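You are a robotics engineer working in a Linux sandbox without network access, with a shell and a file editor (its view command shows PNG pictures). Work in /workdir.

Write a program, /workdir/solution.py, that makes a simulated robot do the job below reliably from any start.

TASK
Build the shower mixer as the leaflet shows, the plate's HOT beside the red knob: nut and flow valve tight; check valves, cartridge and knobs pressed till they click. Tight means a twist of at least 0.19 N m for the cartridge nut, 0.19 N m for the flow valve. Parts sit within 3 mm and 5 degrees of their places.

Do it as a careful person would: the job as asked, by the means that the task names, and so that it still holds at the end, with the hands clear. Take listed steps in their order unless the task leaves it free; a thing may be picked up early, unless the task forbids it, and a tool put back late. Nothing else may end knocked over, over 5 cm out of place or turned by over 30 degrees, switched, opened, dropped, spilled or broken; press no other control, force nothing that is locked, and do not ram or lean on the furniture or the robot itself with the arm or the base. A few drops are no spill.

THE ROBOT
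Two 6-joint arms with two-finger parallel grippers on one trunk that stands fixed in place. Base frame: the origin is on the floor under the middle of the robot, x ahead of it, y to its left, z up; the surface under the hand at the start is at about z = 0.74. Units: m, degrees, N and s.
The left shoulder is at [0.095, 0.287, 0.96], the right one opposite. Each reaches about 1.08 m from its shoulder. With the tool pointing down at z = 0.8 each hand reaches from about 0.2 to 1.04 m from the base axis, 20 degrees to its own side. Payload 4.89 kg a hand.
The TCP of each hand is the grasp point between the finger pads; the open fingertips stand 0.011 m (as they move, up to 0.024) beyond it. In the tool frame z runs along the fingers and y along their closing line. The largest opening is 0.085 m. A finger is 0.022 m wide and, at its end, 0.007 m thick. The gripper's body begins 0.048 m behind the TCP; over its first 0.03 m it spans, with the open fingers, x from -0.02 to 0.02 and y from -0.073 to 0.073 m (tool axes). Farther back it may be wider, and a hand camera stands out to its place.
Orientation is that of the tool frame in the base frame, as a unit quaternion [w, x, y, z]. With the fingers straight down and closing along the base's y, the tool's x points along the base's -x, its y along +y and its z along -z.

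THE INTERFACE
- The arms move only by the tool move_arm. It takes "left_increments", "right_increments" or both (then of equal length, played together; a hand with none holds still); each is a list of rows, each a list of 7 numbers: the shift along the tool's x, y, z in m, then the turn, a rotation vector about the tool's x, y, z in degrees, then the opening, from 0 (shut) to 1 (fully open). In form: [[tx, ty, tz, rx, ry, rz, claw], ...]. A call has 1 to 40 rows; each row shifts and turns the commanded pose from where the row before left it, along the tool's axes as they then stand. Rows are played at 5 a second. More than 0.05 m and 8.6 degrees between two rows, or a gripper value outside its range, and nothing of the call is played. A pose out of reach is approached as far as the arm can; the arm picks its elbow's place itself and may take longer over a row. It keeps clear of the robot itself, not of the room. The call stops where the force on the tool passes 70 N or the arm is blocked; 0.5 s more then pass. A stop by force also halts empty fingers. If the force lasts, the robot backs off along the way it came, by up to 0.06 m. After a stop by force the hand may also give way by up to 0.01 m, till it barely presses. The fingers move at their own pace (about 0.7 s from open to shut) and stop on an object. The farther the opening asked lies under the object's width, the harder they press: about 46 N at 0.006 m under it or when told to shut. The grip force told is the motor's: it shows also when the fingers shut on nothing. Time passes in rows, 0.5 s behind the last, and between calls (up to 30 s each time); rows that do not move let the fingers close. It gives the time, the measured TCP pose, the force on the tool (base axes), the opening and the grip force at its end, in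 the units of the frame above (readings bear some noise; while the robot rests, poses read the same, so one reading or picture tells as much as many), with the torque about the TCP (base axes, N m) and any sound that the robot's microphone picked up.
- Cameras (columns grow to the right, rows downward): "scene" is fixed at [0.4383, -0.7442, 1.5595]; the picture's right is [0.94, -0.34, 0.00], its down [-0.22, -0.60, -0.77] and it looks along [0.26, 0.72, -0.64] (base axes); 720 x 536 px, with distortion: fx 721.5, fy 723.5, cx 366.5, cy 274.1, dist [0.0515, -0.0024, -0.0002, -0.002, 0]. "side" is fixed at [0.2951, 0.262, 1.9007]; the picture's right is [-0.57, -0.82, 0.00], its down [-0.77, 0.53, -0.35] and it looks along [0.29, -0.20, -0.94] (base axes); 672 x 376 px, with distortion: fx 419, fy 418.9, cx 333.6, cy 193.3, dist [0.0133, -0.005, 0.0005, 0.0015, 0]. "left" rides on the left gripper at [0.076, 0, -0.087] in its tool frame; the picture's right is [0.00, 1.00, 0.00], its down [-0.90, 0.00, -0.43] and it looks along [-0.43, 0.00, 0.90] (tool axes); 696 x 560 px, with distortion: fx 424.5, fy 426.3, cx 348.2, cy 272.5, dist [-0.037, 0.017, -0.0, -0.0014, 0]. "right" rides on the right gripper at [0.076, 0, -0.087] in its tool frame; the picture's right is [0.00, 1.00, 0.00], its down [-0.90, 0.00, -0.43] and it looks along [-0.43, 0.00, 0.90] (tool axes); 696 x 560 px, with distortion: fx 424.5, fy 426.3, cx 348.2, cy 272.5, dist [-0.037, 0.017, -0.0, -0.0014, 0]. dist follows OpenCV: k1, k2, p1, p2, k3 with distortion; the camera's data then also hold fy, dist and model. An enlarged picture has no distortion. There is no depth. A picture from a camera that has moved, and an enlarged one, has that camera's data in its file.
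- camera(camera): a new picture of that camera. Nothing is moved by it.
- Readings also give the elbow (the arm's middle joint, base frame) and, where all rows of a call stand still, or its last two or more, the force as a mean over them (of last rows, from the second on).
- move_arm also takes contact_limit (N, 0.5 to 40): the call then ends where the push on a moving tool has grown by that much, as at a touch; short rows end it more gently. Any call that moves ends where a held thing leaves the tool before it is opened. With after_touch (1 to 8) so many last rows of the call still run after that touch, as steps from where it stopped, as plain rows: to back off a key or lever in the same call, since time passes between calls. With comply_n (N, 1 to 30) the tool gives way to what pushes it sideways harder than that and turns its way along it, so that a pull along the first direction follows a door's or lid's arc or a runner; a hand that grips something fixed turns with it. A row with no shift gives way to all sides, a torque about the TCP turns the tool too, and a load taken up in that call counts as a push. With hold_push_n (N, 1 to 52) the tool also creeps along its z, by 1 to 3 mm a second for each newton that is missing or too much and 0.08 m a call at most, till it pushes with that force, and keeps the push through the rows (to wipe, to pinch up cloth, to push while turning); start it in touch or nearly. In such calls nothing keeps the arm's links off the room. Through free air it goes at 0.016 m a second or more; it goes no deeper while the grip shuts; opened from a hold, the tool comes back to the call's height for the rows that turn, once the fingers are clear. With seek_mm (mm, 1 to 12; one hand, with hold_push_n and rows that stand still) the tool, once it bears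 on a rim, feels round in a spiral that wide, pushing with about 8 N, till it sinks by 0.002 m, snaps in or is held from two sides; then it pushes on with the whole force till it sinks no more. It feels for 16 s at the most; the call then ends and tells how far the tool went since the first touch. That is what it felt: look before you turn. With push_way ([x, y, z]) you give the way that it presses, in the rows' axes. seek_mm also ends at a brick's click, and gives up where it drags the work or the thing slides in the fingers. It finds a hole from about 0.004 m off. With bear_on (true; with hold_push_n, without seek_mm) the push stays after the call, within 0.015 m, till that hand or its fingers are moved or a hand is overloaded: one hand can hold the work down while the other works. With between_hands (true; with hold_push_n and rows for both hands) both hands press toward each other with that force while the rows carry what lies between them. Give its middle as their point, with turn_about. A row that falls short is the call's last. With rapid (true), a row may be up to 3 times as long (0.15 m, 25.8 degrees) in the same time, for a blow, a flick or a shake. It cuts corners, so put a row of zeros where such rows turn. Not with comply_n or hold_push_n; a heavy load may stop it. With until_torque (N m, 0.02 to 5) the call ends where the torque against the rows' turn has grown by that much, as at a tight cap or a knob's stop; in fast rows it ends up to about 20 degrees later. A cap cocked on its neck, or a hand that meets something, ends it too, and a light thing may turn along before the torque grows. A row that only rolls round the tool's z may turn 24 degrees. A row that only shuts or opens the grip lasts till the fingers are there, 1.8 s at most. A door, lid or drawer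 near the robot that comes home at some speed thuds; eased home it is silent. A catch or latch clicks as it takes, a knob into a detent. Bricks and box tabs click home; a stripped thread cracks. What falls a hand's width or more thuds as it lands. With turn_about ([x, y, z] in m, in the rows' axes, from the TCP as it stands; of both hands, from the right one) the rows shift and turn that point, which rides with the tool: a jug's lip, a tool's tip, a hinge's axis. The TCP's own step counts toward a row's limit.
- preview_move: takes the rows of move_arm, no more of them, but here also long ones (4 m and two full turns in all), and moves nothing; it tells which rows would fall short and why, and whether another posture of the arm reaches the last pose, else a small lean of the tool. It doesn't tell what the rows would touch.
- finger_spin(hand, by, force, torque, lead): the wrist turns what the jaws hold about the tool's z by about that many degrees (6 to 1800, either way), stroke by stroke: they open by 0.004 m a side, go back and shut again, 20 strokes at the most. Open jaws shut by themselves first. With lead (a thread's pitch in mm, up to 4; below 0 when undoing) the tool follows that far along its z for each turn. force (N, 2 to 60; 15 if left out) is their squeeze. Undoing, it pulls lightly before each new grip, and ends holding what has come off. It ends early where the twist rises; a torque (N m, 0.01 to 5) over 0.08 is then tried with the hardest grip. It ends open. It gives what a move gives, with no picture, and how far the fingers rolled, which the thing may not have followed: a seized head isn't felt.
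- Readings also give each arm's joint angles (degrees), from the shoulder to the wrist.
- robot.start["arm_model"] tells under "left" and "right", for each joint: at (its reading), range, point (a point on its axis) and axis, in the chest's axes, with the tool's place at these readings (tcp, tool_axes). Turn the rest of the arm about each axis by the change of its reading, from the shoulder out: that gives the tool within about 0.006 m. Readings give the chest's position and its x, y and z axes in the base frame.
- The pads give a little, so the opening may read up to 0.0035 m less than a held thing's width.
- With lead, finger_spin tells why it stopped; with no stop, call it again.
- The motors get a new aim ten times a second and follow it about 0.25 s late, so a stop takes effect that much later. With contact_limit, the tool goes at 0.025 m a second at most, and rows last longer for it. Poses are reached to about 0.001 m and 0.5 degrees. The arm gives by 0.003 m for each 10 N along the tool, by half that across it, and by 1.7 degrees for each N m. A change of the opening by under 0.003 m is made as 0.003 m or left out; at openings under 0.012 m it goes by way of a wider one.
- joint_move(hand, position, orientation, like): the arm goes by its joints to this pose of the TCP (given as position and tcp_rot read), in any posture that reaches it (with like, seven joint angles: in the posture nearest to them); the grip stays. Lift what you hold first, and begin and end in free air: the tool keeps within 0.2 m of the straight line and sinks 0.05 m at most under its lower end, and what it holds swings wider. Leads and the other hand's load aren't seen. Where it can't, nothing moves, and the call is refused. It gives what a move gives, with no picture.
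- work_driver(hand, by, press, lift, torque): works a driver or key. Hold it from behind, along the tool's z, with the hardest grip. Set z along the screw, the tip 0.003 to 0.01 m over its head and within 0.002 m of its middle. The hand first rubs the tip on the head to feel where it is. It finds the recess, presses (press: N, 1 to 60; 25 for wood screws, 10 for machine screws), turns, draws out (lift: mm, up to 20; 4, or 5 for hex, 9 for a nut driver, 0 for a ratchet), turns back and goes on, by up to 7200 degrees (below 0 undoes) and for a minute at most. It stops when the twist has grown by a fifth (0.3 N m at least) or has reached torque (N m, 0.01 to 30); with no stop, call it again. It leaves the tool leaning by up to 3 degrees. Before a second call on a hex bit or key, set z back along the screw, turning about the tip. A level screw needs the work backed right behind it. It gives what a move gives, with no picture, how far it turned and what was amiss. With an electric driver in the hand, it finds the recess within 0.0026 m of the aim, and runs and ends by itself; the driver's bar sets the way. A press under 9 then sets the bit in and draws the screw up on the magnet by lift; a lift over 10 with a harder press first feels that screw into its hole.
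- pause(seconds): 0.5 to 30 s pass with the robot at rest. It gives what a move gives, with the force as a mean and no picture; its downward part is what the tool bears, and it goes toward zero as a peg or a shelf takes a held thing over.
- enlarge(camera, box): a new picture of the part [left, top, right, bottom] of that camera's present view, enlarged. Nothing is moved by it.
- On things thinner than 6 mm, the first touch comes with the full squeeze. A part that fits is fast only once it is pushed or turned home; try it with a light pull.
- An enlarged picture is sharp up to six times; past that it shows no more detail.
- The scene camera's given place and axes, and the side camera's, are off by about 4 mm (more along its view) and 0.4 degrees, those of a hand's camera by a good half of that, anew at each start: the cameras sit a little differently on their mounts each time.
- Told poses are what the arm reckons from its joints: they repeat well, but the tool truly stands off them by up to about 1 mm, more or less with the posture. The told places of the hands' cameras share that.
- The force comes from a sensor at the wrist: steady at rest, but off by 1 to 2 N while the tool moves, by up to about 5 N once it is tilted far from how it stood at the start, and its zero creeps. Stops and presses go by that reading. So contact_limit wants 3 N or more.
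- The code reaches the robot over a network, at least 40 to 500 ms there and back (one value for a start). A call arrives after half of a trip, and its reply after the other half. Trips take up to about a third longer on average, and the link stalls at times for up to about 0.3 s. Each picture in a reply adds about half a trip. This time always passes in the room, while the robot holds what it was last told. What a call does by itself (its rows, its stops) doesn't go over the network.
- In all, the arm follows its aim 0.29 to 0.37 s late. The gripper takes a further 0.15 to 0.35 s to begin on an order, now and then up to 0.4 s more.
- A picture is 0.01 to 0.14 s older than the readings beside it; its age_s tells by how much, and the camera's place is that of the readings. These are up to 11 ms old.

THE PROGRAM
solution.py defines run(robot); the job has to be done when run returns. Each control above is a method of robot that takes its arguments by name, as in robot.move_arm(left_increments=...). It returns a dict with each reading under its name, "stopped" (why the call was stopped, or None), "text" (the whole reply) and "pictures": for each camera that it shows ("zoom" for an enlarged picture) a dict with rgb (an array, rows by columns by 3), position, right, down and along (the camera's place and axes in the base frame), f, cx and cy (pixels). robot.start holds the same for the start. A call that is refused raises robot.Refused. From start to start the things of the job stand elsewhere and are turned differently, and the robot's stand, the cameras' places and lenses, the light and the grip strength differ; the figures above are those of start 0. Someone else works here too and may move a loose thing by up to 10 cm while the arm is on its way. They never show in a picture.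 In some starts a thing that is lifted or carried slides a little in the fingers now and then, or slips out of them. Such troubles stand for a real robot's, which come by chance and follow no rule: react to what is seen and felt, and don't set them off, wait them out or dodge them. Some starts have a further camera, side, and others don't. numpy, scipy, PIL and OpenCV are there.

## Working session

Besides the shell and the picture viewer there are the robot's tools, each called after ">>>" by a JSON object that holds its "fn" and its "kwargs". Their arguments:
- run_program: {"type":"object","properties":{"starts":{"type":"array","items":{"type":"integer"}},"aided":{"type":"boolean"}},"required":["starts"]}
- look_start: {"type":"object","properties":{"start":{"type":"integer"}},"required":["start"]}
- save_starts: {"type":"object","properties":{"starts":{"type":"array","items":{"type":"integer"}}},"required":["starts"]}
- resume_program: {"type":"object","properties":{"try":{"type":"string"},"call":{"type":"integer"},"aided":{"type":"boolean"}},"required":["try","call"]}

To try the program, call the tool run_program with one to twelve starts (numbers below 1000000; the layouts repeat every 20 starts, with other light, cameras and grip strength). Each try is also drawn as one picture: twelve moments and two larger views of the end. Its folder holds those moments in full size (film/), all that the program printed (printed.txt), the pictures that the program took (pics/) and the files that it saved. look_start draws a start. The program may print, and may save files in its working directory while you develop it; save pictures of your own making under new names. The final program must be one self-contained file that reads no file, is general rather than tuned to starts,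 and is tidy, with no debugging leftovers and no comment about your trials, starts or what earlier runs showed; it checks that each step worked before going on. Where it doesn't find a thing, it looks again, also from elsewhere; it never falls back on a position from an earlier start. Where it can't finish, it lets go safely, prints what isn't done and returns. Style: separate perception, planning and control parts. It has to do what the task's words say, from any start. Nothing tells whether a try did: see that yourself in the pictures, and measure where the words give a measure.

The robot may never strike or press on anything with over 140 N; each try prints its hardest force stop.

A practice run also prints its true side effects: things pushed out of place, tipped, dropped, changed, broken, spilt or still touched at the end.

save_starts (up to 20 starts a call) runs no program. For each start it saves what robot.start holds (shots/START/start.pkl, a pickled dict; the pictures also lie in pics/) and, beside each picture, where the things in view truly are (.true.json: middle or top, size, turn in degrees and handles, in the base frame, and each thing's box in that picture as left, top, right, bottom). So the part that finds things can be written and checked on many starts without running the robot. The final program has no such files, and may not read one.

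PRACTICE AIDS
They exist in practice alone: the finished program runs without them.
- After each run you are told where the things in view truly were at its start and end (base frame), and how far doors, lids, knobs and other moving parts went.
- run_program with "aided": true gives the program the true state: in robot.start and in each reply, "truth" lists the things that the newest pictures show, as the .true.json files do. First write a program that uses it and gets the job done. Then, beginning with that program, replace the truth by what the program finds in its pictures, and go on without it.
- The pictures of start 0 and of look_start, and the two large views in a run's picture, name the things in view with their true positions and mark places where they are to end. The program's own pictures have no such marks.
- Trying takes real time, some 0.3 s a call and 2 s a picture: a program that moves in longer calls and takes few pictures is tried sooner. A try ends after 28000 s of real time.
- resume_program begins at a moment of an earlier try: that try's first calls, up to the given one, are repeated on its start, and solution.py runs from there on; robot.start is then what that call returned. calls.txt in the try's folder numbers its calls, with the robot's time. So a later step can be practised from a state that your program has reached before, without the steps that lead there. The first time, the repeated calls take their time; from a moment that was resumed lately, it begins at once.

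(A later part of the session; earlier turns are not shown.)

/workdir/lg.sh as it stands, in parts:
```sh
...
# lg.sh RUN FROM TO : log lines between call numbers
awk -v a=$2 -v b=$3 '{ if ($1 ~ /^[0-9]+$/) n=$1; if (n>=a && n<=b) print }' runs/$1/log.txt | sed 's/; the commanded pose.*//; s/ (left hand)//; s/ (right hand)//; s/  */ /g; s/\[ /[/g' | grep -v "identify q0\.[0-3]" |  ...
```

```bash
cd /workdir && cat src/e_scene.py; cat exp/harness.py
```

```text
# ======================================================================================
# Perception: the scene
# ======================================================================================

FOUND_SCORE, FITTED_QUALITY = 0.42, 0.4


def learn_table_tint(camera, views):
    pixels = np.vstack([view.smooth[:int(0.55 * view.size[1]):4, ::4].reshape(-1, 3) for view in views])
    camera.table_tint = np.median(tints(pixels), 0)


def first(poses):
    return poses[0] if poses else None


def likeliest(scored, least=FOUND_SCORE):
    """The poses that score enough, the best first; parts seldom stand on their heads."""
    scored = [(score - 0.12 * (pose.tilt > 170), pose) for score, pose in scored if score > least]
    return [pose for _, pose in sorted(scored, key=lambda entry: -entry[0])]


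def rests_on_table(part, pose):
    lowest = pose.apply(part.shape.hull)[:, 2].min()
    return abs(lowest - TABLE) < 0.2 * MM and min(abs(pose.tilt - tilt) for tilt in part.rests) < 0.2


def loose_freedoms(part, pose):
    """How the pose of a loose part may differ from a rough one."""
    freedoms, degrees = shifts(2.5 * MM, EX, EY), np.degrees(1.5 * MM / part.shape.radius)
    if 20 < pose.tilt < 160 or part.symmetry == 360:
        freedoms += turns(degrees, EZ)
    if part.symmetry == 60:
        freedoms += turns(4 if pose.tilt > 20 and rests_on_table(part, pose) else 15, pose.axis)
    if not rests_on_table(part, pose):
        freedoms += shifts(2 * MM, EZ) + turns(max(degrees, 2), EX, EY)
    return freedoms


def end_for_end(part, pose):
    """The pose in which the part fills about the same room, the other way round."""
    if part.symmetry == 360:
        axis = pose.axis
    elif rests_on_table(part, pose) and (20 < pose.tilt < 160 or 180 not in part.rests):
        axis = EZ
    else:
        axis = pose.R[:, 0]
    return pose.turned(turn(axis, 180), pose.apply(part.shape.middle))


class Relief:
    """The heights of the things on the table, on a grid. Whatever is clear of them stays so on its way up."""

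    CELL, CORNER, SIZE = 2 * MM, np.array([0.1, -1.1]), np.array([650, 1100])

    def __init__(self, things):
        self.tops = np.zeros(self.SIZE, np.float32)
        for shape, pose in things:
            points = pose.apply(shape.surface)
            np.maximum.at(self.tops, self.cells(points), points[:, 2])
        self.grown = {}

    def cells(self, points):
        return tuple(np.clip(((points[..., k] - self.CORNER[k]) / self.CELL).astype(int), 0, self.SIZE[k] - 1)
                     for k in (0, 1))

    def lift(self, points, margin, floor=0.0):
        """How far each set of points has to rise to clear the things by the margin, and the table by the floor."""
        if margin not in self.grown:
            size = 2 * int(round(abs(margin) / self.CELL)) + 1
            kernel = cv2.getStructuringElement(cv2.MORPH_ELLIPSE if size < 30 else cv2.MORPH_RECT, (size, size))
            self.grown[margin] = (cv2.dilate if margin > 0 else cv2.erode)(self.tops, kernel) + margin
        return (np.maximum(self.grown[margin][self.cells(points)], TABLE + floor) - points[..., 2]).max(-1)

    def bears(self, shape, middles, rotations):
        """The least and the greatest height at which the things can bear a shape's middle, for each of its poses."""
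        return [middles[:, 2] + self.lift(carried(points - shape.middle, middles, rotations), margin)
                for points, margin in ((thinned(shape.hull, 60), -2 * MM), (thinned(shape.surface, 200), 2 * MM))]

    def room(self, points):
        """Level distance from each point to the nearest thing."""
        return self.CELL * cv2.distanceTransform((self.tops == 0).astype(np.uint8), cv2.DIST_L2, 5)[self.cells(points)]


class Scene:
    """Where the table, the mixer's body, the leaflet and the parts are."""

    def __init__(self):
        self.parts = parts_in_order()
        self.outline = self.body = self.leaflet = None

    def inset(self, points):
        """How far inside the table's edge the points lie."""
        return -(points[..., :2] @ self.outline[:, :2].T + self.outline[:, 2]).max(-1)

    def over_body(self, points, margin=0.0):
        return (np.abs(self.body.local(points)[..., :2]) < BODY.hull[:, :2].max(0) + margin).all(-1)

    def seat(self, part):
        return self.body @ Pose(np.array(part.seat) * MM)

    def entered(self, part):
        """Whether the part has found its way into its seat, fast or not."""
        offset = self.seat(part).local(part.pose.p)
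        return np.linalg.norm(offset[:2]) < 3 * MM and abs(offset[2]) < part.engaged * MM and part.pose.tilt < 5

    def assembly(self):
        return [(BODY, self.body)] + [(part.shape, self.seat(part)) for part in self.parts if part.fitted]

    def loose(self):
        return [part for part in self.parts if not part.fitted]

    def solids(self, but=None):
        """The shape and pose of the body and of each part whose place is known."""
        return self.assembly() + [(part.shape, part.pose) for part in self.loose()
                                  if part.pose is not None and part is not but]

    def paperwork(self):
        if self.leaflet is None:
            return []
        return [(LEAFLET, self.leaflet), (LEAFLET_STAND, Pose(self.leaflet.p, turn(EZ, self.leaflet.yaw)))]

    def things(self, but=None):
        return self.solids(but) + self.paperwork()

    def find_fixtures(self, evidence):
        """Finds the table's outline, the body and the leaflet; tells whether the body was found."""
        grid = np.stack(np.meshgrid(np.arange(0.15, 1.4, 0.005), np.arange(-1.1, 1.1, 0.005), [TABLE]), -1)[:, :, 0]
        wood = np.max([one.colour_at(grid, WOOD) for one in evidence], 0) > 0.6
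        patches, count = ndimage.label(ndimage.binary_opening(wood, iterations=3))
        if count == 0:
            return False
        self.outline = ConvexHull(grid[patches == 1 + np.bincount(patches.ravel())[1:].argmax()][:, :2]).equations
        bodies = search(evidence, BODY, 0, lambda middles, _: self.inset(middles) > 0)
        if not bodies or bodies[0][0] < FOUND_SCORE:
            return False
        self.body = bodies[0][1]
        self.find_leaflet(evidence)
        return True

    def find_leaflet(self, evidence):
        evidence = [one.without(self.assembly()) for one in evidence]
        leaflets = search(evidence, LEAFLET, LEAFLET_LEAN,
                          lambda middles, rotations: (self.inset(middles) > 0.08) & (rotations[:, 1, 1] > 0.75))
        if leaflets and leaflets[0][0] > FOUND_SCORE:
            slid = [leaflets[0][1] @ Pose(along * EY) for along in np.arange(-0.2, 0.2, 2 * MM)]
            self.leaflet = slid[match(evidence, LEAFLET, *stacked(slid)).argmax()]

    def candidates(self, evidence, part, near=None, within=np.inf):
        """Poses in which the part may rest on the table, the likeliest first."""
        def allowed(middles, _):
            fine = self.inset(middles) > 0
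            return fine if near is None else fine & (np.linalg.norm((middles - near)[:, :2], axis=1) < within)

        evidence = [one.without(self.things(but=part)) for one in evidence]
        return likeliest(entry for tilt in part.rests for entry in search(evidence, part.shape, tilt, allowed))

    def perches(self, evidence, part, near, within):
        """Poses in which the part may lie on other things or lean against them, the likeliest first."""
        twins = [pose.apply(shape.middle) for shape, pose in self.solids(but=part) if shape is part.shape]

        def allowed(middles, _):
            apart = [np.linalg.norm(middles - twin, axis=1) > part.shape.radius for twin in twins]
            return np.all([np.linalg.norm((middles - near)[:, :2], axis=1) < within, *apart], 0)

        relief = Relief(self.things(but=part))
        evidence = [one.without(self.paperwork()) for one in evidence]
        tilts = range(0, 181 if len(part.rests) > 1 else 61, 30 if len(part.rests) > 1 else 12)
        return likeliest(entry for tilt in tilts for entry in search(evidence, part.shape, tilt, allowed, relief))

    def on_its_way_in(self, evidence, part):
        """The likeliest of the poses in which the part has fallen straight into its seat."""
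        poses = [self.seat(part).raised(height * MM) for height in range(part.engaged)]
        return poses[match([one.without(()) for one in evidence], part.shape,
                           *stacked([pose @ Pose(part.shape.middle) for pose in poses])).argmax()]

    def find_parts(self, evidence):
        """Places all loose parts that the views show, the large ones first, since they can hide look-alikes."""
        for part in self.loose():
            part.pose = None
        for part in sorted(self.loose(), key=lambda part: (part.shape.colour == STEEL, -part.shape.radius)):
            part.place(first(self.candidates(evidence, part)))

    def review(self, evidence, but):
        """Brings the loose parts that lie in full view up to date; those that are gone lose their pose."""
        for part in self.loose():
            if part is but or part.pose is None:
                continue
            evidence.without(self.things(but=part))
            if evidence.free[evidence.cells(part.pose.apply(part.shape.hull))].mean() < 0.95:
                continue
            pose, quality = fit_shape(evidence.view, part.shape, part.pose, loose_freedoms(part, part.pose))
            if quality < FITTED_QUALITY:
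                pose = first(self.candidates([evidence], part, part.last_seen, 0.15))
            part.place(pose)

    def identify(self, view, part, poses):
        """The best fit among rough poses of a part at one place and their reversals, if the close view bears it out."""
        others, fits = self.solids(but=part), []
        for rough in poses[:5]:
            for doubt, trial in ((0.0, rough), (0.02, end_for_end(part, rough))):
                pose, quality = fit_shape(view, part.shape, trial, loose_freedoms(part, trial), others)
                fits.append((quality - doubt, pose))
        return first(likeliest(fits, FITTED_QUALITY))

    def body_shift(self, view, others=()):
        """The small motion that lays what is built so far onto a close view of it."""
        built = Group([(shape, self.body.inverse() @ pose) for shape, pose in self.assembly()])
        pose, quality = fit_shape(view, built, self.body, shifts(MM, EX, EY) + shifts(0.7 * MM, EZ) + turns(0.3, EZ), others)
        return pose @ self.body.inverse() if quality > 0.3 and pose.gap(self.body)[0] < 3 * MM else Pose()

    def seated(self, view, part):
        """Whether a close view shows the part on its seat."""
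        seat = self.body_shift(view, [(part.shape, self.seat(part))]) @ self.seat(part)
        freedoms = shifts(2.5 * MM, EZ) + shifts(0.3 * MM, EX, EY) + turns(1, EX, EY)
        if part.symmetry == 60:
            freedoms += turns(20, EZ)
        pose, quality = fit_shape(view, part.shape, seat, freedoms, self.assembly())
        return quality > 0.3 and pose.gap(seat)[0] < 2.5 * MM and pose.tilt < 4


def fit_in_hand(view, part, tool, held):
    """The part's pose in the tool frame by a close view, from the supposed one; None if it is not there."""
    pose = tool @ held
    across, closing, along = tool.R.T
    for size in (1, 3):
        freedoms = (shifts(size * 1.5 * MM, across, along) + shifts(0.7 * MM, closing) + turns(size * 3, closing)
                    + turns(size * 1.5, np.cross(closing, pose.axis)))
        if part.symmetry:
            freedoms += turns(size * (5 if part.symmetry == 60 else 1.5), pose.axis)
        fitted, quality = fit_shape(view, part.shape, pose, freedoms)
        if quality > FITTED_QUALITY:
            return tool.inverse() @ fitted
    return None


def blue_toward_origin(view, body):
    """Whether the body's sockets show their colours the way round that the pose has them."""
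    evidence = Evidence(view)
    near, far = (body.apply(circle(x, 0, 9.6, 50, 1.0)[0] * MM) for x in (-SOCKET_X, SOCKET_X))
    return ((evidence.colour_at(near, BLUE) + evidence.colour_at(far, RED)).sum()
            >= (evidence.colour_at(near, RED) + evidence.colour_at(far, BLUE)).sum())


# ---------------- development harness ----------------
import time, pickle, sys, os, traceback
np.set_printoptions(precision=1, suppress=True, linewidth=250)
_LOG = open('log.txt', 'w')
_S = dict(n=0, t=0.0, pic=0, truth=None, t0=time.time())
RESUME = None
def log(*a):
    _LOG.write(' '.join(str(x) for x in a) + '\n'); _LOG.flush()
_print = print
def print(*a):
    log('>>>', *a)
    if not a[0].endswith((': dropped', ': fitted')) or a[0].startswith('black knob'): _print(f"[{_S['n']}]", *a)
def pp(p):
    return 'None' if p is None else f"{p.p*1e3} y{bearing(p.axis) if 5 < p.tilt < 175 else wrapped(p.yaw):.0f} t{p.tilt:.1f}"
class Logged:
    def __init__(self, robot):
        self._r, self.start, self.Refused = robot, robot.start, robot.Refused
    def __getattr__(self, name):
        f = getattr(self._r, name)
        def call(**k):
            fr = sys._getframe(2); who = []
            while fr and len(who) < 3:
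                if fr.f_code.co_name not in ('play', 'follow', 'move', 'call', '_dropping_travel', '<genexpr>', '<listcomp>'): who.append(fr.f_code.co_name)
                fr = fr.f_back
            _S['n'] += 1
            r = f(**k)
            _S['t'] = r.get('time', _S['t'])
            if 'truth' in r: _S['truth'] = r['truth']
            side = k.get('hand') or k.get('camera') or ('left' if 'left_increments' in k else 'right')
            if name in ('camera', 'enlarge'):
                return r
            opts = {a: (len(v) if a.endswith('increments') else v) for a, v in k.items() if a != 'hand'}
            opts = ' '.join(f"{a.split('_')[-1][:4]}={v}" for a, v in opts.items())
            extra = [l for l in r['text'].splitlines() if l.startswith('heard') or 'rolled' in l or 'seek' in l or 'felt' in l]
            w, x, y, z = r[side + '_tcp_rot']; P = Pose(r[side + '_position'], Rotation.from_quat([x, y, z, w]).as_matrix())
            st = (r['stopped'] or '').replace('the force on the tool changed by as much as was asked', 'touch').replace('stopped in row', '@')[:110]
            log(f"{_S['n']} {_S['t']:.0f}s {side[0]} {'<'.join(who)} {opts} p{P.p*1e3} y{wrapped(P.yaw):.0f} t{180-P.tilt:.0f} F{np.array(r[side+'_wrist_force'])} w{r[side+'_width']*1e3:.1f} {st} {extra or ''}")
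            return r
        return call
_fit_shape = fit_shape
_trials = []
def fit_shape(view, shape, pose, freedoms, others=()):
    out, q = _fit_shape(view, shape, pose, freedoms, others)
    who = sys._getframe(1).f_code.co_name
    if who == 'identify': _trials.append((q, (view, shape, pose, out, q, others, who)))
    elif not (who == 'review' and q > FITTED_QUALITY): _show(view, shape, pose, out, q, others, who)
    return out, q
_identify = Scene.identify
def _logged_identify(self, view, part, poses):
    _trials.clear(); r = _identify(self, view, part, poses)
    best = next((t for _, t in _trials if t[3] is r), None) or max(_trials, key=lambda t: t[0])[1]
    _show(*best, more=' '.join(f"{q*100:.0f}" for q, _ in _trials) + ('' if r else ' NONE'))
    return r
Scene.identify = _logged_identify
def _show(view, shape, pose, out, q, others, who, more=''):
    _S['pic'] += 1
    im = np.ascontiguousarray(view.rgb[:, :, ::-1]).copy()
    s = EdgeSamples(view, shape, out, shifts(1e-3, EX), others)
    if s.count:
        fine = max(1.0, 0.12 * MM * view.pixels_per_metre(out.apply(shape.middle)))
        g, c = nearest_edges(view, s, fine)
        for p, rr, ww in zip(s.uv, g, c):
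            cv2.circle(im, tuple(np.round(p * 8).astype(int)), 9, (0, 255, 0) if abs(rr) < fine and ww > .3 else (255, 0, 255), -1, cv2.LINE_AA, 3)
    name = f"f{_S['n']:04d}_{_S['pic']:03d}_{who}"
    cv2.putText(im, f"{name} q{q:.2f}", (4, 18), 0, 0.6, (0, 255, 255), 2)
    cv2.imwrite(name + '.jpg', im, [cv2.IMWRITE_JPEG_QUALITY, 85])
    mid = out.apply(shape.middle); tr = ''
    if _S['truth'] and who in ('identify', 'fit_in_hand', 'seated'):
        t = min(_S['truth'], key=lambda t: np.linalg.norm(mid - t['centre']))
        tr = f"truth {t['name']} d{(mid - t['centre'])*1e3} y{t['yaw']} t{t['tilt']}"
    log(f"   fit {name} q{q:.2f} {pp(out)} moved{(mid - pose.apply(shape.middle))*1e3} {pose.gap(out)[1]:.1f}deg {tr} {more}")
_examine = Job.examine
def _logged_examine(self, part, near):
    _save_state(self, 'exam'); n = _S['n']; t = time.process_time()
    r = _examine(self, part, near)
    log(f"   EXAMINE {n} {part.name} near {near*1e3} -> {pp(part.pose)} table={r and rests_on_table(part, part.pose)} cpu{time.process_time()-t:.0f}")
    return r
Job.examine = _logged_examine
DROPS = None
_travel = Job.travel
_dropped = collections.Counter()
def _dropping_travel(self, arm, goal):
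    if DROPS and arm.load and sys._getframe(1).f_code.co_name == 'insert':
        rng = _S.setdefault('rng', np.random.default_rng(int(np.asarray(_S['start']['pictures']['left']['rgb']).sum()) + DROPS))
        k0 = _S.setdefault('k0', max(0, rng.integers(-2, 8)))
        part = arm.load.part
        if self.scene.parts.index(part) >= k0 and _dropped[part.name] < 1:
            _dropped[part.name] += 1
            route = self.planner.route(arm.side, arm.pose, goal, arm.load)
            near = [k for k, p in enumerate(route) if self.scene.over_body(p.p, 0.01)]
            k = rng.choice(near + near[-1:])
            stop = route[k].shifted(rng.uniform(0, 1) ** 2 * (route[max(k - 1, 0)].p - route[k].p))
            arm.move(route[:k] + [stop], CARRYING)
            print(f"TEST DROP {part.name} at {self.scene.body.local((stop @ arm.load.pose).p)*1e3}")
            arm.opening = arm.width + 0.008; arm.wait(3); arm.opening = 0.0; arm.load = None
            arm.opening = arm.width; arm.rise(0.06); arm.open(0.0)
            raise Setback("dropped")
    return _travel(self, arm, goal)
Job.travel = _dropping_travel
_look = Arm.look
def _saving_look(self, target=None, size=None):
    v = _look(self, target, size)
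    pickle.dump(dict(told=(v.told.p, v.told.R), focal=v.focal, centre=v.centre, dist=v.dist, side=self.side,
                     png=cv2.imencode('.jpg', v.rgb, [cv2.IMWRITE_JPEG_QUALITY, 97])[1], truth=_S['truth'],
                     cam=(self.camera.correction.p, self.camera.correction.R, self.camera.offset, self.camera.table_tint),
                     occ=[(p.p, p.R, lo, hi) for p, lo, hi in v.occluders]), open(f"v{_S['n']:04d}.pkl", 'wb'))
    return v
Arm.look = _saving_look
_plan = Planner.plan
def _logged_plan(self, part, *a, **k):
    t = time.process_time(); p = _plan(self, part, *a, **k)
    log(f"   plan {part.name} at {pp(part.pose)}:", None if p is None else f"{p.side} cost{p.cost:.1f} fits={p.fits} grip{p.grip.width} grasp {p.grasp.p*1e3} y{wrapped(p.grasp.yaw):.0f} t{180-p.grasp.tilt:.0f} goal {pp(p.goal)}", f"cpu{time.process_time()-t:.1f}")
    return p
Planner.plan = _logged_plan
def _pk(p): return None if p is None else (p.p, p.R)
def _up(p): return None if p is None else Pose(*p)
def _save_state(self, kind):
    sc = self.scene
    pickle.dump(dict(outline=sc.outline, body=_pk(sc.body), leaflet=_pk(sc.leaflet), working=self.working,
                     parts=[(_pk(q.pose), q.last_seen, q.fitted) for q in sc.parts], start={k: v for k, v in _S['start'].items() if k != 'truth'},
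                     cams={s: (_pk(a.camera.correction), a.camera.offset, a.camera.table_tint, a.opening) for s, a in self.arms.items()},
                     dropped=dict(_dropped),
                     readings={k: v for k, v in self.arms['left'].readings.items() if k.startswith(('left_', 'right_'))}),
                open(f"{kind}{_S['n']:04d}.pkl", 'wb'))
_fit = Job.fit
def _saving_fit(self, part):
    if part.fitted: return
    _save_state(self, 'state')
    log(f"=== {part.name} call {_S['n']} real {time.time()-_S['t0']:.0f} cpu {time.process_time():.0f}")
    return _fit(self, part)
Job.fit = _saving_fit
_know = Job.get_to_know_the_table
def _resumed_know(self):
    if RESUME is None:
        _know(self)
        sc = self.scene
        log('body', pp(sc.body), 'leaflet', pp(sc.leaflet), {s: (a.camera.offset * 1e3, a.camera.correction.p * 1e3) for s, a in self.arms.items()})
        for q in sc.parts: log('  ', q.name, pp(q.pose))
        return
    d, sc = _S['state'], self.scene
    sc.outline, sc.body, sc.leaflet, self.working = d['outline'], _up(d['body']), _up(d['leaflet']), d['working']
    for q, (p, ls, f) in zip(sc.parts, d['parts']): q.pose, q.last_seen, q.fitted = _up(p), ls, f
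    for s, (c, o, t, op) in d['cams'].items():
        a = self.arms[s]; a.camera.correction, a.camera.offset, a.camera.table_tint, a.opening = _up(c), o, t, op
    self.arms['left'].readings.update(d['readings']); _dropped.update(d.get('dropped', {})); _S['k0'] = 0
Job.get_to_know_the_table = _resumed_know
_run = run
def run(robot):
    r = Logged(robot)
    if RESUME:
        _S['state'] = pickle.load(open(RESUME, 'rb')); r.start = _S['state']['start']; _S['n'] = int(RESUME[-8:-4])
    _S['start'] = r.start
    try:
        _run(r)
    except Exception:
        log(traceback.format_exc()); raise
    log(f"end real {time.time()-_S['t0']:.0f} cpu {time.process_time():.0f}")
```

```bash
cd /workdir && cat src/c_vision.py src/d_finding.py
```

```text
# ======================================================================================
# Perception: pictures and the fitting of shapes to their edges
# ======================================================================================


class Camera:
    """What is learnt about a hand's camera: its mounting error, its arm's offset and the tint it gives the table."""

    def __init__(self):
        self.correction, self.offset, self.table_tint = Pose(), np.zeros(3), np.zeros(3)


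class View:
    """One picture with its camera; occluders are the boxes, each with its frame, that the hand fills."""

    def __init__(self, picture, camera, occluders=()):
        self.rgb = np.asarray(picture["rgb"])
        axes = np.array([picture["right"], picture["down"], picture["along"]], float).T
        self.told = Pose(picture["position"], orthonormal(axes))
        self.camera, self.occluders = camera, occluders
        self.focal = np.array([picture["f"], picture.get("fy", picture["f"])], float)
        self.centre = np.array([picture["cx"], picture["cy"]], float)
        self.dist = np.array(picture.get("dist", np.zeros(5)), float)
        self.size = np.array(self.rgb.shape[1::-1])
        self.smooth = cv2.GaussianBlur(self.rgb.astype(np.float32), (0, 0), 0.8)

    @property
    def pose(self):
        return self.told.shifted(self.camera.offset) @ self.camera.correction

    def project(self, points, pose=None):
        q = (pose or self.pose).local(points)
        x, y = np.moveaxis(q[..., :2] / np.maximum(q[..., 2:], 1e-3), -1, 0)
        k1, k2, p1, p2, k3 = self.dist
        r2 = np.minimum(x * x + y * y, 2.0)
        k = 1 + r2 * (k1 + r2 * (k2 + r2 * k3))
        bent = [x * k + 2 * p1 * x * y + p2 * (r2 + 2 * x * x),
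                y * k + p1 * (r2 + 2 * y * y) + 2 * p2 * x * y]
        return np.stack(bent, -1) * self.focal + self.centre

    def rays(self, pixels):
        plain = (np.asarray(pixels, float).reshape(-1, 1, 2) - self.centre) / self.focal
        xy = cv2.undistortPoints(plain, np.eye(3), self.dist)[:, 0] if len(plain) else np.zeros((0, 2))
        return np.c_[xy, np.ones(len(xy))] @ self.pose.R.T

    def on_level(self, pixels, z):
        """Where the rays through the pixels meet the level plane at height z."""
        rays = self.rays(pixels)
        return self.pose.p + rays * (z - self.pose.p[2]) / np.minimum(rays[:, 2:], -1e-3)

    def pixels_per_metre(self, point):
        return self.focal[0] / max(self.pose.local(point)[2], 0.02)

    def sees(self, points, margin=3):
        uv = self.project(points)
        seen = ((uv >= margin) & (uv < self.size - margin)).all(-1)
        for pose, low, high in self.occluders:
            seen &= ~box_hides(pose.local(points), pose.local(self.pose.p), low, high)
        return seen


class EdgeSamples:
    """Points on the edges of a posed shape that a view should show, and how they move with the pose."""

    def __init__(self, view, shape, pose, freedoms, others=()):
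        points, tangents = shape.edges(pose.local(view.pose.p))
        points, tangents = pose.apply(points), tangents @ pose.R.T
        seen = view.sees(points)
        for other, other_pose in others:
            seen &= ~other.hides(other_pose.local(points), other_pose.local(view.pose.p))
        points, tangents = points[seen], tangents[seen]
        self.count = len(points)
        self.uv = view.project(points)
        self.along = unit(view.project(points + 1e-4 * tangents) - self.uv)
        self.across = np.c_[self.along[:, 1], -self.along[:, 0]]
        arms = points - pose.apply(shape.middle)
        moved = [view.project(points + 0.01 * (f[:3] + np.cross(f[3:], arms))) for f in freedoms]
        self.flow = (np.stack(moved, -1) - self.uv[..., None]) / 0.01
        self.jacobian = np.einsum("nd,ndk->nk", self.across, self.flow)


def edge_maps(view, scale, low, high, directions=12):
    """For a shrunk crop of the picture, how clearly each pixel is an edge across each direction."""
    crop = view.rgb[low[1]:high[1], low[0]:high[0]].astype(np.float32)
    size = np.maximum(np.round((high - low) * scale).astype(int), 4)
    small = cv2.GaussianBlur(cv2.resize(crop, tuple(size), interpolation=cv2.INTER_AREA), (0, 0), 0.6)
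    gx = cv2.Scharr(small, cv2.CV_32F, 1, 0, scale=1 / 32)
    gy = cv2.Scharr(small, cv2.CV_32F, 0, 1, scale=1 / 32)
    xx, xy, yy = ((a * b).sum(-1)[..., None] for a, b in ((gx, gx), (gx, gy), (gy, gy)))
    angles = np.arange(directions, dtype=np.float32) * np.float32(np.pi / directions)
    c, s = np.cos(angles), np.sin(angles)
    slope = np.sqrt(np.maximum(xx * c * c + 2 * xy * c * s + yy * s * s, 0))
    clear = np.maximum(slope - np.roll(slope, directions // 2, -1), 0) / (slope + 12)
    return cv2.GaussianBlur(clear, (0, 0), 0.6), size / (high - low)


def search_edges(view, samples, spread, offset, random):
    """Cross-entropy search for the pose step that lays most samples on edges, within about spread px."""
    pick = random.permutation(samples.count)[:350]
    uv, flow, across = samples.uv[pick], samples.flow[pick], samples.across[pick]
    low = np.clip(uv.min(0) - 3 * spread, 0, view.size - 8).astype(int)
    high = np.clip(uv.max(0) + 3 * spread, low + 8, view.size).astype(int)
    maps, scale = edge_maps(view, min(1.0, 2.5 / spread), low, high)
    bins = np.round(np.arctan2(across[:, 1], across[:, 0]) / np.pi * maps.shape[2]).astype(int) % maps.shape[2]
    free = flow.shape[2]
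    cov = np.linalg.inv(samples.jacobian.T @ samples.jacobian / samples.count / spread ** 2 + np.eye(free))
    mean = np.zeros(free)
    for tries in (250 * free, 300, 300, 300):
        steps = random.multivariate_normal(mean, cov, tries)
        steps[0] = mean
        at = ((uv + np.tensordot(steps, flow, (1, 2)) - low + 0.5) * scale).astype(int)
        columns, rows = np.clip(at[..., 0], 0, maps.shape[1] - 1), np.clip(at[..., 1], 0, maps.shape[0] - 1)
        score = maps[rows, columns, bins].mean(1) - 0.003 * ((offset + steps) ** 2).sum(1)
        best = steps[np.argsort(-score)[:16]]
        mean = best[0]
        cov = 0.8 * (best - mean).T @ (best - mean) / len(best) + 0.08 * cov
    return mean


def nearest_edges(view, samples, spread):
    """Distance (px) from each sample to the clearest edge near it, and that edge's clearness."""
    reach = np.ceil(2.5 * spread) + 2
    s = np.arange(-reach, reach + 0.1, 0.5)
    colours = 0
    for aside in (-1.5, 0.0, 1.5):
        at = samples.uv[:, None] + samples.across[:, None] * s[:, None] + aside * samples.along[:, None]
        colours += cv2.remap(view.smooth, at.astype(np.float32), None, cv2.INTER_CUBIC,
                             borderMode=cv2.BORDER_REPLICATE) / 3
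    slope = np.linalg.norm(colours[:, 2:] - colours[:, :-2], axis=-1)
    before, at, after, s = slope[:, :-2], slope[:, 1:-1], slope[:, 2:], s[2:-2]
    clear = np.where((at >= before) & (at > after), at ** 2 / (at ** 2 + 50), 0)
    row, k = np.arange(len(at)), (clear * np.exp(-0.5 * (s / spread) ** 2)).argmax(1)
    bend = np.minimum(before[row, k] - 2 * at[row, k] + after[row, k], -1e-6)
    return s[k] + np.clip(0.25 * (before[row, k] - after[row, k]) / bend, -0.5, 0.5), clear[row, k]


def fit_shape(view, shape, pose, freedoms, others=()):
    """Move a shape along its freedoms (twists of the size of their uncertainty) onto the picture's edges.

    Returns the pose and the share of the shape's edges that the picture confirms.
    """
    freedoms = np.array(freedoms, float)
    random = np.random.default_rng(0)
    offset = np.zeros(len(freedoms))
    samples = EdgeSamples(view, shape, pose, freedoms, others)
    if samples.count < 25:
        return pose, 0.0
    fine = max(1.0, 0.12 * MM * view.pixels_per_metre(pose.apply(shape.middle)))
    spread = np.sqrt((samples.jacobian ** 2).sum(1).mean())
    coarse = spread / 2.0 ** np.arange(8)
    stages = [(True, s) for s in coarse[coarse > 1.3 * fine]] + [(False, k * fine) for k in (2, 1.4, 1, 1)]
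    for searching, spread in stages:
        if searching:
            step = search_edges(view, samples, spread, offset, random)
        else:
            gaps, clear = nearest_edges(view, samples, spread)
            step = np.zeros(len(freedoms))
            for _ in range(5):
                weight = clear / (1 + ((gaps - samples.jacobian @ step) / (0.8 * spread)) ** 2) ** 2
                weighted = samples.jacobian.T * weight
                prior = 2 * fine ** 2
                step = np.linalg.solve(weighted @ samples.jacobian + prior * np.eye(len(step)),
                                       weighted @ gaps - prior * offset)
        offset += step
        pose = pose.twisted(step @ freedoms, pose.apply(shape.middle))
        samples = EdgeSamples(view, shape, pose, freedoms, others)
        if samples.count < 25:
            return pose, 0.0
    gaps, clear = nearest_edges(view, samples, fine)
    return pose, float(np.mean(clear * np.exp(-0.5 * (gaps / fine) ** 2)))


def shifts(size, *directions):
    return [np.r_[size * unit(d), 0, 0, 0] for d in directions]


def turns(degrees, *axes):
    return [np.r_[0, 0, 0, np.radians(degrees) * unit(a)] for a in axes]



def calibrate(camera, views, fits):
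    """Finds the camera's mounting error from the body's poses as fitted in several views; gives the body's pose."""
    marks = np.array([(0, BORE_Y, 70), (0, -BORE_Y, 70), (SOCKET_X, 0, 50), (-SOCKET_X, 0, 50)]
                     + list(itertools.product((-49, 49), (-95, 95), [18]))) * MM
    seen = [view.project(fit.apply(marks)) for view, fit in zip(views, fits)]

    def unpack(x):
        return Pose().twisted(x[:6], np.zeros(3)), Pose(x[6:9], turn(EZ, x[9]))

    def misses(x):
        correction, body = unpack(x)
        gaps = [(view.project(body.apply(marks), view.told @ correction) - pixels) / view.pixels_per_metre(body.p)
                for view, pixels in zip(views, seen)]
        return np.concatenate([np.ravel(gaps) / MM, x[:3] / 0.01, x[3:6] / 0.02])

    solution = optimize.least_squares(misses, np.r_[np.zeros(6), fits[0].p, fits[0].yaw], x_scale="jac")
    camera.correction, body = unpack(solution.x)
    return body

# ======================================================================================
# Perception: finding things by their colours and outlines
# ======================================================================================


def tints(rgb):
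    """Redness, blueness and brightness, on a logarithmic scale."""
    red, green, blue = np.moveaxis(np.log(rgb + 6), -1, 0)
    return np.stack([red - green, blue - green, green], -1)


def colour_maps(rgb, table_tint):
    """How well each pixel matches each colour, judged against the table top's tint in that camera."""
    redness, blueness, light = np.moveaxis(tints(rgb) - table_tint, -1, 0)
    red = ramp(redness + 0.6 * np.minimum(blueness, 0), 0.25, 0.45)
    blue = ramp(blueness - redness, 0.65, 0.95)
    brass = ramp(0.2 * light - blueness, 0.17, 0.33) * (1 - red)
    plain = 1 - np.max([red, blue, brass], 0)
    dark = ramp(light, -0.7, -1.15) * plain
    pale = ramp(blueness, 0.08, 0.18) * (plain - dark)
    wood = (plain - dark - pale) * ramp(light, -0.75, -0.4)
    return np.stack([wood, brass, red, blue, pale, dark, plain - wood], -1)


def spread_directions(count):
    z = 1 - (2 * np.arange(count) + 1) / count
    a = np.arange(count) * np.pi * (3 - np.sqrt(5))
    return np.c_[np.sqrt(1 - z * z) * np.cos(a), np.sqrt(1 - z * z) * np.sin(a), z]


OUTLOOKS = spread_directions(160)
INSIDE, AROUND, EDGE = slice(0, 70), slice(70, 105), slice(105, 195)


@functools.lru_cache(None)
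def outlook(shape, index):
    """What a shape shows from one direction: points inside it, around it and on its edges, colours, tangents."""
    random = np.random.default_rng(index)
    points = shape.surface - shape.middle
    axes = shortest_turn(EZ, OUTLOOKS[index])
    cell = 1.2 * shape.grain
    flat, depth = points @ axes[:, :2], points @ axes[:, 2]
    corner = flat.min(0) - 8 * cell
    cells = tuple(((flat - corner) / cell).astype(int).T)
    front = np.full(np.max(cells, 1) + 9, -1.0, np.float32)
    np.maximum.at(front, cells, depth)
    filled = ndimage.binary_fill_holes(ndimage.binary_closing(front > -1))
    seen = (depth > ndimage.maximum_filter(front, 2)[cells] - 2 * cell) & (shape.colours != UNPAINTED)
    seen = np.flatnonzero(seen) if seen.any() else np.flatnonzero(shape.colours != UNPAINTED)
    crowd = np.zeros(front.shape)
    np.add.at(crowd, (cells[0][seen], cells[1][seen]), 1)
    weight = np.bincount(shape.colours[seen])[shape.colours[seen]] ** -0.5 / crowd[cells][seen]
    inside = random.choice(seen, INSIDE.stop, p=weight / weight.sum())
    gap, nearest = ndimage.distance_transform_edt(front == -1, return_indices=True)
    ring = np.argwhere(~filled & (gap > 1.5) & (gap < 3.5))
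    ring = ring[random.choice(len(ring), AROUND.stop - AROUND.start)]
    around = np.c_[corner + (ring + 0.5) * cell, front[tuple(nearest[:, ring[:, 0], ring[:, 1]])]] @ axes.T
    edges, tangents = shape.edges(shape.middle + 0.4 * OUTLOOKS[index])
    if len(edges) == 0:
        edges, tangents = shape.middle[None], EZ[None]
    chosen = np.linspace(0, len(edges) - 1, EDGE.stop - EDGE.start).astype(int)
    return np.vstack([points[inside], around, edges[chosen] - shape.middle]), shape.colours[inside], tangents[chosen]


class Evidence:
    """A view's colours and edges at about a pixel a millimetre, without what the hand or known things cover."""

    COLOURS, DIRECTIONS = 7, 12

    def __init__(self, view):
        self.view = view
        scale = min(1.0, 1300 / view.pixels_per_metre(view.on_level(view.size / 2, TABLE)[0]))
        edges, self.scale = edge_maps(view, scale, np.zeros(2, int), view.size, self.DIRECTIONS)
        small = cv2.resize(view.smooth, edges.shape[1::-1], interpolation=cv2.INTER_AREA)
        self.maps = (255 * np.dstack([colour_maps(small, view.camera.table_tint), edges])).astype(np.uint8)
        self.open = np.zeros(self.maps.shape[:2], np.uint8)
        self.open[1:-1, 1:-1] = 1
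        for pose, low, high in view.occluders:
            self._cover(self.open, pose.apply(box_surface(low - MM, high + MM, 0.02)))
        self.free = self.open.copy()

    def _cover(self, mask, points):
        points = points[self.view.pose.local(points)[:, 2] > 0.01]
        if len(points) > 2:
            outline = cv2.convexHull(np.clip(self.view.project(points) * self.scale, -9000, 9000).astype(np.int32))
            cv2.fillConvexPoly(mask, outline, 0)
            cv2.polylines(mask, [outline], True, 0, 4)

    def without(self, things):
        """Leaves out what the things, each a shape and its pose, cover."""
        self.free = self.open.copy()
        for shape, pose in things:
            self._cover(self.free, pose.apply(shape.hull))
        return self

    def cells(self, points):
        at = (self.view.project(points) + 0.5) * self.scale
        return tuple(np.clip(at[..., 1 - k], 0, self.free.shape[k] - 1).astype(int) for k in (0, 1))

    def colour_at(self, points, colour):
        cells = self.cells(points)
        return self.maps[(*cells, colour)] / 255 * self.free[cells]

    def seeds(self, colour, random):
        """Pixels drawn from where the view shows a colour."""
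        rows, columns = np.nonzero((self.maps[..., colour] > 150) & (self.free > 0))
        chosen = random.choice(len(rows), 10000) if len(rows) > 10 else np.zeros(0, int)
        return (np.c_[columns[chosen], rows[chosen]] + 0.5) / self.scale - 0.5

    def tally(self, shape, middles, rotations):
        """For many poses of a shape: the support for its inside, surroundings and edges, and their share in sight."""
        camera = self.view.pose
        eyes = np.einsum("nji,nj->ni", rotations, camera.p - middles)
        used, which = np.unique((eyes @ OUTLOOKS.T).argmax(1), return_inverse=True)
        points, colours, tangents = (np.array(a)[which] for a in zip(*(outlook(shape, k) for k in used)))
        points = carried(points, middles, rotations)
        at, along = camera.local(points[:, EDGE]), tangents @ (camera.R.T @ rotations).transpose(0, 2, 1)
        along = along[..., :2] * at[..., 2:] - at[..., :2] * along[..., 2:]
        across = np.round(np.arctan2(-along[..., 0], along[..., 1]) / np.pi * self.DIRECTIONS).astype(int)
        channels = np.hstack([colours, np.full((len(middles), AROUND.stop - AROUND.start), shape.colour),
                              self.COLOURS + across % self.DIRECTIONS])
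        cells = self.cells(points)
        free = self.free[cells]
        values = self.maps[(*cells, channels)] / 255 * free
        return np.array([[a[:, part].mean(1) for part in (INSIDE, AROUND, EDGE)] for a in (values, free)])


def match(evidence, shape, middles, rotations):
    """How well the views together bear out each of many poses of a shape: about 0.8 for a true one."""
    total = np.zeros((2, 3, len(middles)))
    for one in evidence:
        margin = shape.radius * one.view.focal[0] / np.maximum(one.view.pose.local(middles)[:, 2:], 0.05)
        near = (np.abs(one.view.project(middles) - one.view.size / 2) < one.view.size / 2 + margin).all(1)
        if near.any():
            total[..., near] += one.tally(shape, middles[near], rotations[near])
    inside, around, edge = total[0] / (total[1] + 0.04)
    return (0.5 * inside - 0.4 * around + edge) * np.minimum(total[1].mean(0) / 0.8, 1)


def search(evidence, shape, tilt, allowed, relief=None):
    """The best distinct poses, as (score, pose), of a shape that rests on the table at the tilt.

    Given a relief, the shape lies on that or leans against it instead, at about the tilt.
    """
    random = np.random.default_rng(0)
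    level = TABLE - ((shape.hull - shape.middle) @ turn(EY, tilt)[2]).min()
    leeway = 0.0 if relief is None else 1.0

    def scores(middles, rotations):
        if relief is not None:
            middles[:, 2] = np.clip(middles[:, 2], *relief.bears(shape, middles, rotations))
        return np.where(allowed(middles, rotations), match(evidence, shape, middles, rotations), -1)

    pixels = [one.seeds(shape.colour, random) for one in evidence]
    middles = np.vstack([one.view.on_level(at, level + random.uniform(0, 0.1 * leeway, (len(at), 1)))
                         for one, at in zip(evidence, pixels)])
    if len(middles) == 0:
        return []
    middles[:, :2] += random.normal(0, 0.3 * shape.radius, (len(middles), 2))
    yaws, spins = random.uniform(0, 360, (2, len(middles)))
    rotations = turn(EZ, yaws) @ turn(EY, tilt) @ turn(EZ, leeway * spins)
    valid = allowed(middles, rotations)
    if relief is not None:
        low, high = relief.bears(shape, middles, rotations)
        valid &= (high > level + 3 * MM) & (middles[:, 2] > low - 5 * MM) & (middles[:, 2] < high + 5 * MM)
    chosen = random.permutation(np.flatnonzero(valid))
    chosen = chosen[repeats(np.round(middles[chosen, :2] / shape.radius)) < 200][:4000]
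    if len(chosen) == 0:
        return []
    score = scores(middles[chosen], rotations[chosen])
    chosen, score = chosen[np.argsort(-score)], np.sort(score)[::-1]
    niches = np.c_[np.round(middles[chosen, :2] / (2 * shape.radius)), yaws[chosen] // 120]
    chosen = chosen[np.argsort(0.05 * repeats(niches) - score)[:64]]
    for step in np.geomspace(0.25 * shape.radius, 0.5 * MM, 13):
        middles, rotations = np.repeat(middles[chosen], 12, 0), np.repeat(rotations[chosen], 12, 0)
        trial = np.arange(len(middles))[:, None] % 12
        shift, twist = random.normal(0, step, (2, len(middles), 3)) * (trial > 1)
        middles = middles + shift * [1, 1, leeway]
        twist = 1.5 * twist / shape.radius * [leeway, leeway, 1] + np.pi * EZ * (trial == 1)
        rotations = Rotation.from_rotvec(twist).as_matrix() @ rotations
        score = scores(middles, rotations)
        chosen = np.arange(0, len(middles), 12) + score.reshape(-1, 12).argmax(1)
        chosen = chosen[np.argsort(-score[chosen])][:max(16, int(0.88 * len(chosen)))]
    found = []
    for k in chosen:
        pose = Pose(middles[k], rotations[k]) @ Pose(-shape.middle)
        if not any(alike(shape, pose, other) for _, other in found):
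            found.append((score[k], pose))
    return found


def repeats(rows):
    """For each row, how many equal rows come before it."""
    counters = collections.defaultdict(itertools.count)
    return np.array([next(counters[row.tobytes()]) for row in rows + 0.0])


def middle_gap(shape, a, b):
    return np.linalg.norm(a.apply(shape.middle) - b.apply(shape.middle))


def alike(shape, a, b):
    return middle_gap(shape, a, b) < 0.4 * shape.radius and angle_between(a.axis, b.axis) < 25


def by_place(shape, poses):
    """The poses in groups that each lie at one place, in their order."""
    groups = []
    for pose in poses:
        group = next((group for group in groups if middle_gap(shape, group[0], pose) < shape.radius), None)
        if group is None:
            groups.append([pose])
        else:
            group.append(pose)
    return groups
```

```bash
cd /workdir && for s in 16 3 2 17; do echo "== $s"; grep -E "^>>>|EXAMINE" runs/018_start$s/log.txt | sed 's/  */ /g' | cut -c1-170 | uniq -c | head -42; done
```

```text
== 16
      1 >>> TEST DROP blue check valve at [-40.9 -6.6 60.4]
      1 >>> blue check valve: dropped
      1  EXAMINE 86 blue check valve near [758.6 186.4 899.2] -> [769.3 94.8 765.6] y94 t90.1 table=False cpu8
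      1 >>> blue check valve: fitted
      1 >>> TEST DROP red check valve at [10.4 2.4 73. ]
      1 >>> red check valve: dropped
      1  EXAMINE 200 red check valve near [809.3 199.9 907.6] -> [889.6 209.2 746.7] y55 t90.0 table=True cpu3
      1 >>> red check valve: the fingers closed to 0 mm instead of 13 mm
      1  EXAMINE 218 red check valve near [899.8 223.8 766.4] -> [939.3 122.2 746.7] y63 t90.0 table=True cpu3
      1 >>> red check valve: no grasp is free
      1  EXAMINE 228 red check valve near [944.4 132.5 746.7] -> [939.2 122.3 746.7] y63 t90.0 table=True cpu3
      1 >>> red check valve: no grasp is free
      1  EXAMINE 237 red check valve near [944.4 132.6 746.7] -> [939.4 122.3 746.7] y63 t90.0 table=True cpu3
      1 >>> red check valve: no grasp is free
      1  EXAMINE 246 red check valve near [944.6 132.5 746.7] -> [939.3 122.3 746.7] y63 t90.0 table=True cpu3
      1 >>> red check valve: no grasp is free
      1  EXAMINE 255 red check valve near [944.5 132.6 746.7] -> [939.4 122.1 746.7] y63 t90.0 table=True cpu3
      1 >>> red check valve: no grasp is free
      1  EXAMINE 264 red check valve near [944.6 132.3 746.7] -> [939.1 122.2 746.7] y63 t90.0 table=True cpu3
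      1 >>> red check valve: no grasp is free
      1  EXAMINE 273 red check valve near [944.3 132.5 746.7] -> [939.2 122.2 746.7] y63 t90.0 table=True cpu3
      1 >>> red check valve: no grasp is free
      1  EXAMINE 282 red check valve near [944.4 132.4 746.7] -> [939.5 122.3 746.7] y63 t90.0 table=True cpu3
      1 >>> red check valve: no grasp is free
      1  EXAMINE 291 red check valve near [944.7 132.5 746.7] -> [939.3 122.1 746.7] y63 t90.0 table=True cpu3
      1 >>> red check valve: no grasp is free
      1  EXAMINE 300 red check valve near [944.5 132.4 746.7] -> [939. 122.4 746.7] y63 t90.0 table=True cpu3
      1 >>> red check valve: no grasp is free
      1  EXAMINE 309 red check valve near [944.2 132.7 746.7] -> [939.2 122.4 746.7] y63 t90.0 table=True cpu3
      1 >>> red check valve: no grasp is free
      1  EXAMINE 318 red check valve near [944.4 132.6 746.7] -> [939.3 122.1 746.7] y63 t90.0 table=True cpu3
      1 >>> red check valve: no grasp is free
      1 >>> giving up, since the red check valve could not be fitted; not fitted: red check valve, cartridge, cartridge nut, flow valve, cartridge's sleeve, flow valve's sleeve, 
== 3
      1 >>> TEST DROP blue check valve at [-48.1 5.5 58.7]
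      1 >>> blue check valve: dropped
      1  EXAMINE 74 blue check valve near [594.8 -24.4 893.4] -> [530.5 45.4 746.7] y-18 t90.0 table=True cpu3
      1 >>> blue check valve: the fingers closed to 0 mm instead of 13 mm
      1  EXAMINE 92 blue check valve near [541.6 42. 768.2] -> [519.7 103.4 746.7] y-18 t90.0 table=True cpu3
      1 >>> blue check valve: fitted
      1 >>> TEST DROP red check valve at [15.8 0.4 73. ]
      1 >>> red check valve: dropped
      1  EXAMINE 206 red check valve near [661.6 -28.2 906.9] -> [ 753.9 -184.3 746.7] y134 t90.0 table=True cpu3
      1 >>> red check valve: fitted
      1 >>> TEST DROP cartridge at [-4.5 83.1 80. ]
      1 >>> cartridge: dropped
      1  EXAMINE 310 cartridge near [638.5 53.1 939.2] -> [624. 127.2 753. ] y119 t90.0 table=True cpu2
      1 >>> cartridge: fitted
      1 >>> TEST DROP cartridge nut at [ -1.2 55.4 122. ]
      1 >>> cartridge nut: dropped
      1  EXAMINE 388 cartridge nut near [642.2 27. 947.8] -> [579.9 154.5 740. ] y50 t0.0 table=True cpu3
      1 >>> cartridge nut: fitted
      1 >>> TEST DROP flow valve at [ 1.1 -84.1 80. ]
      1 >>> flow valve: dropped
      1  EXAMINE 453 flow valve near [ 647. -113.2 927.7] -> [ 666.6 -135.3 752.9] y-90 t80.0 table=True cpu4
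      1 >>> flow valve: fitted
      1 >>> TEST DROP cartridge's sleeve at [ 1.4 72.9 122. ]
      1 >>> cartridge's sleeve: dropped
      1  EXAMINE 518 cartridge's sleeve near [644.1 44.6 978.8] -> [490.3 241.2 740. ] y175 t0.0 table=True cpu4
      1 >>> cartridge's sleeve: fitted
      1  EXAMINE 548 flow valve's sleeve near [552.8 167.5 769. ] -> None table=False cpu11
     16 >>> flow valve's sleeve: no way leads there
      1 >>> giving up, since the flow valve's sleeve could not be fitted; not fitted: flow valve's sleeve, cover plate, red knob, black knob
== 2
      1 >>> blue check valve: fitted
      1 >>> red check valve: fitted
      1 >>> cartridge: fitted
      1 >>> cartridge nut: fitted
      1 >>> flow valve: fitted
      1 >>> TEST DROP cartridge's sleeve at [ -0.8 55. 122. ]
      1 >>> cartridge's sleeve: dropped
      1  EXAMINE 281 cartridge's sleeve near [750.4 84.7 980.5] -> [752.6 79.8 810. ] y92 t26.6 table=False cpu15
      1 >>> cartridge's sleeve: fitted
      1 >>> TEST DROP flow valve's sleeve at [ -7.2 -46.3 122. ]
      1 >>> flow valve's sleeve: dropped
      1  EXAMINE 353 flow valve's sleeve near [760.6 -15.6 982. ] -> [768.3 -15.7 779.8] y-143 t0.1 table=False cpu17
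      1 >>> flow valve's sleeve: fitted
      1 >>> TEST DROP cover plate at [ 5.4 -2.2 138.8]
      1 >>> cover plate: dropped
      1  EXAMINE 411 cover plate near [756.4 77.2 962.3] -> [759.8 30.7 813.7] y10 t0.4 table=False cpu11
      1 >>> cover plate: it slid in the fingers
      1  EXAMINE 431 cover plate near [567.7 32.9 845.7] -> [710.9 6. 846.6] y-175 t129.7 table=False cpu7
      1 >>> cover plate: no grasp is free
      1  EXAMINE 441 cover plate near [708.6 5.8 844.6] -> [760.3 31.5 814.2] y9 t0.6 table=False cpu8
      1 >>> cover plate: fitted
      1 >>> TEST DROP red knob at [ -0. 50. 122.]
      1 >>> red knob: dropped
      1  EXAMINE 485 red knob near [751.2 80.4 953.6] -> [753.2 79.3 837. ] y-151 t0.7 table=False cpu10
      1 >>> red knob: fitted
      1 >>> TEST DROP black knob at [-42.4 -56.2 122. ]
      1 >>> black knob: dropped
      1  EXAMINE 529 black knob near [726.3 -32.1 953.9] -> [525.5 -38.9 762. ] y108 t90.0 table=True cpu5
      1 >>> black knob: fitted
== 17
      1 >>> blue check valve: fitted
      1 >>> red check valve: fitted
      1 >>> cartridge: it slipped out of the fingers
      1  EXAMINE 165 cartridge near [ 706. -110.8 810.7] -> [ 663.7 -110.5 740. ] y-134 t0.0 table=True cpu2
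      1 >>> cartridge: fitted
      1 >>> cartridge nut: fitted
      1 >>> TEST DROP flow valve at [ -8.1 -105.3 67.7]
      1 >>> flow valve: dropped
      1  EXAMINE 268 flow valve near [ 771.1 -278.2 918.1] -> [ 677.2 -294.2 752.9] y-122 t80.0 table=True cpu3
      1 >>> flow valve: fitted
      1 >>> TEST DROP cartridge's sleeve at [-18.3 47.9 122. ]
      1 >>> cartridge's sleeve: dropped
      1  EXAMINE 348 cartridge's sleeve near [ 787.7 -124.7 983.2] -> [ 804.8 -127.7 811.1] y170 t27.0 table=False cpu16
      1 >>> cartridge's sleeve: fitted
      1 >>> TEST DROP flow valve's sleeve at [ -2.2 -47.7 122. ]
      1 >>> flow valve's sleeve: dropped
      1  EXAMINE 442 flow valve's sleeve near [ 786.6 -222.7 981.1] -> [ 788.4 -222.8 779.8] y152 t0.2 table=False cpu15
      1 >>> flow valve's sleeve: fitted
      1 >>> TEST DROP cover plate at [ 1.4 -0.6 138.8]
      1 >>> cover plate: dropped
      1  EXAMINE 498 cover plate near [ 807.3 -128.9 963.2] -> [ 796.1 -175.6 813.8] y-10 t0.3 table=False cpu10
      1 >>> cover plate: fitted
      1 >>> TEST DROP red knob at [ -5.5 48.6 122. ]
      1 >>> red knob: dropped
      1  EXAMINE 563 red knob near [ 801.7 -125.6 952.4] -> [ 804.6 -128. 849. ] y155 t56.2 table=False cpu10
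      1 >>> red knob: fitted
      1 >>> black knob: it slid in the fingers
      1  EXAMINE 634 black knob near [ 710.3 -400.6 822.8] -> [ 760.7 -342.5 740. ] y86 t0.0 table=True cpu5
      1 >>> black knob: fitted
```

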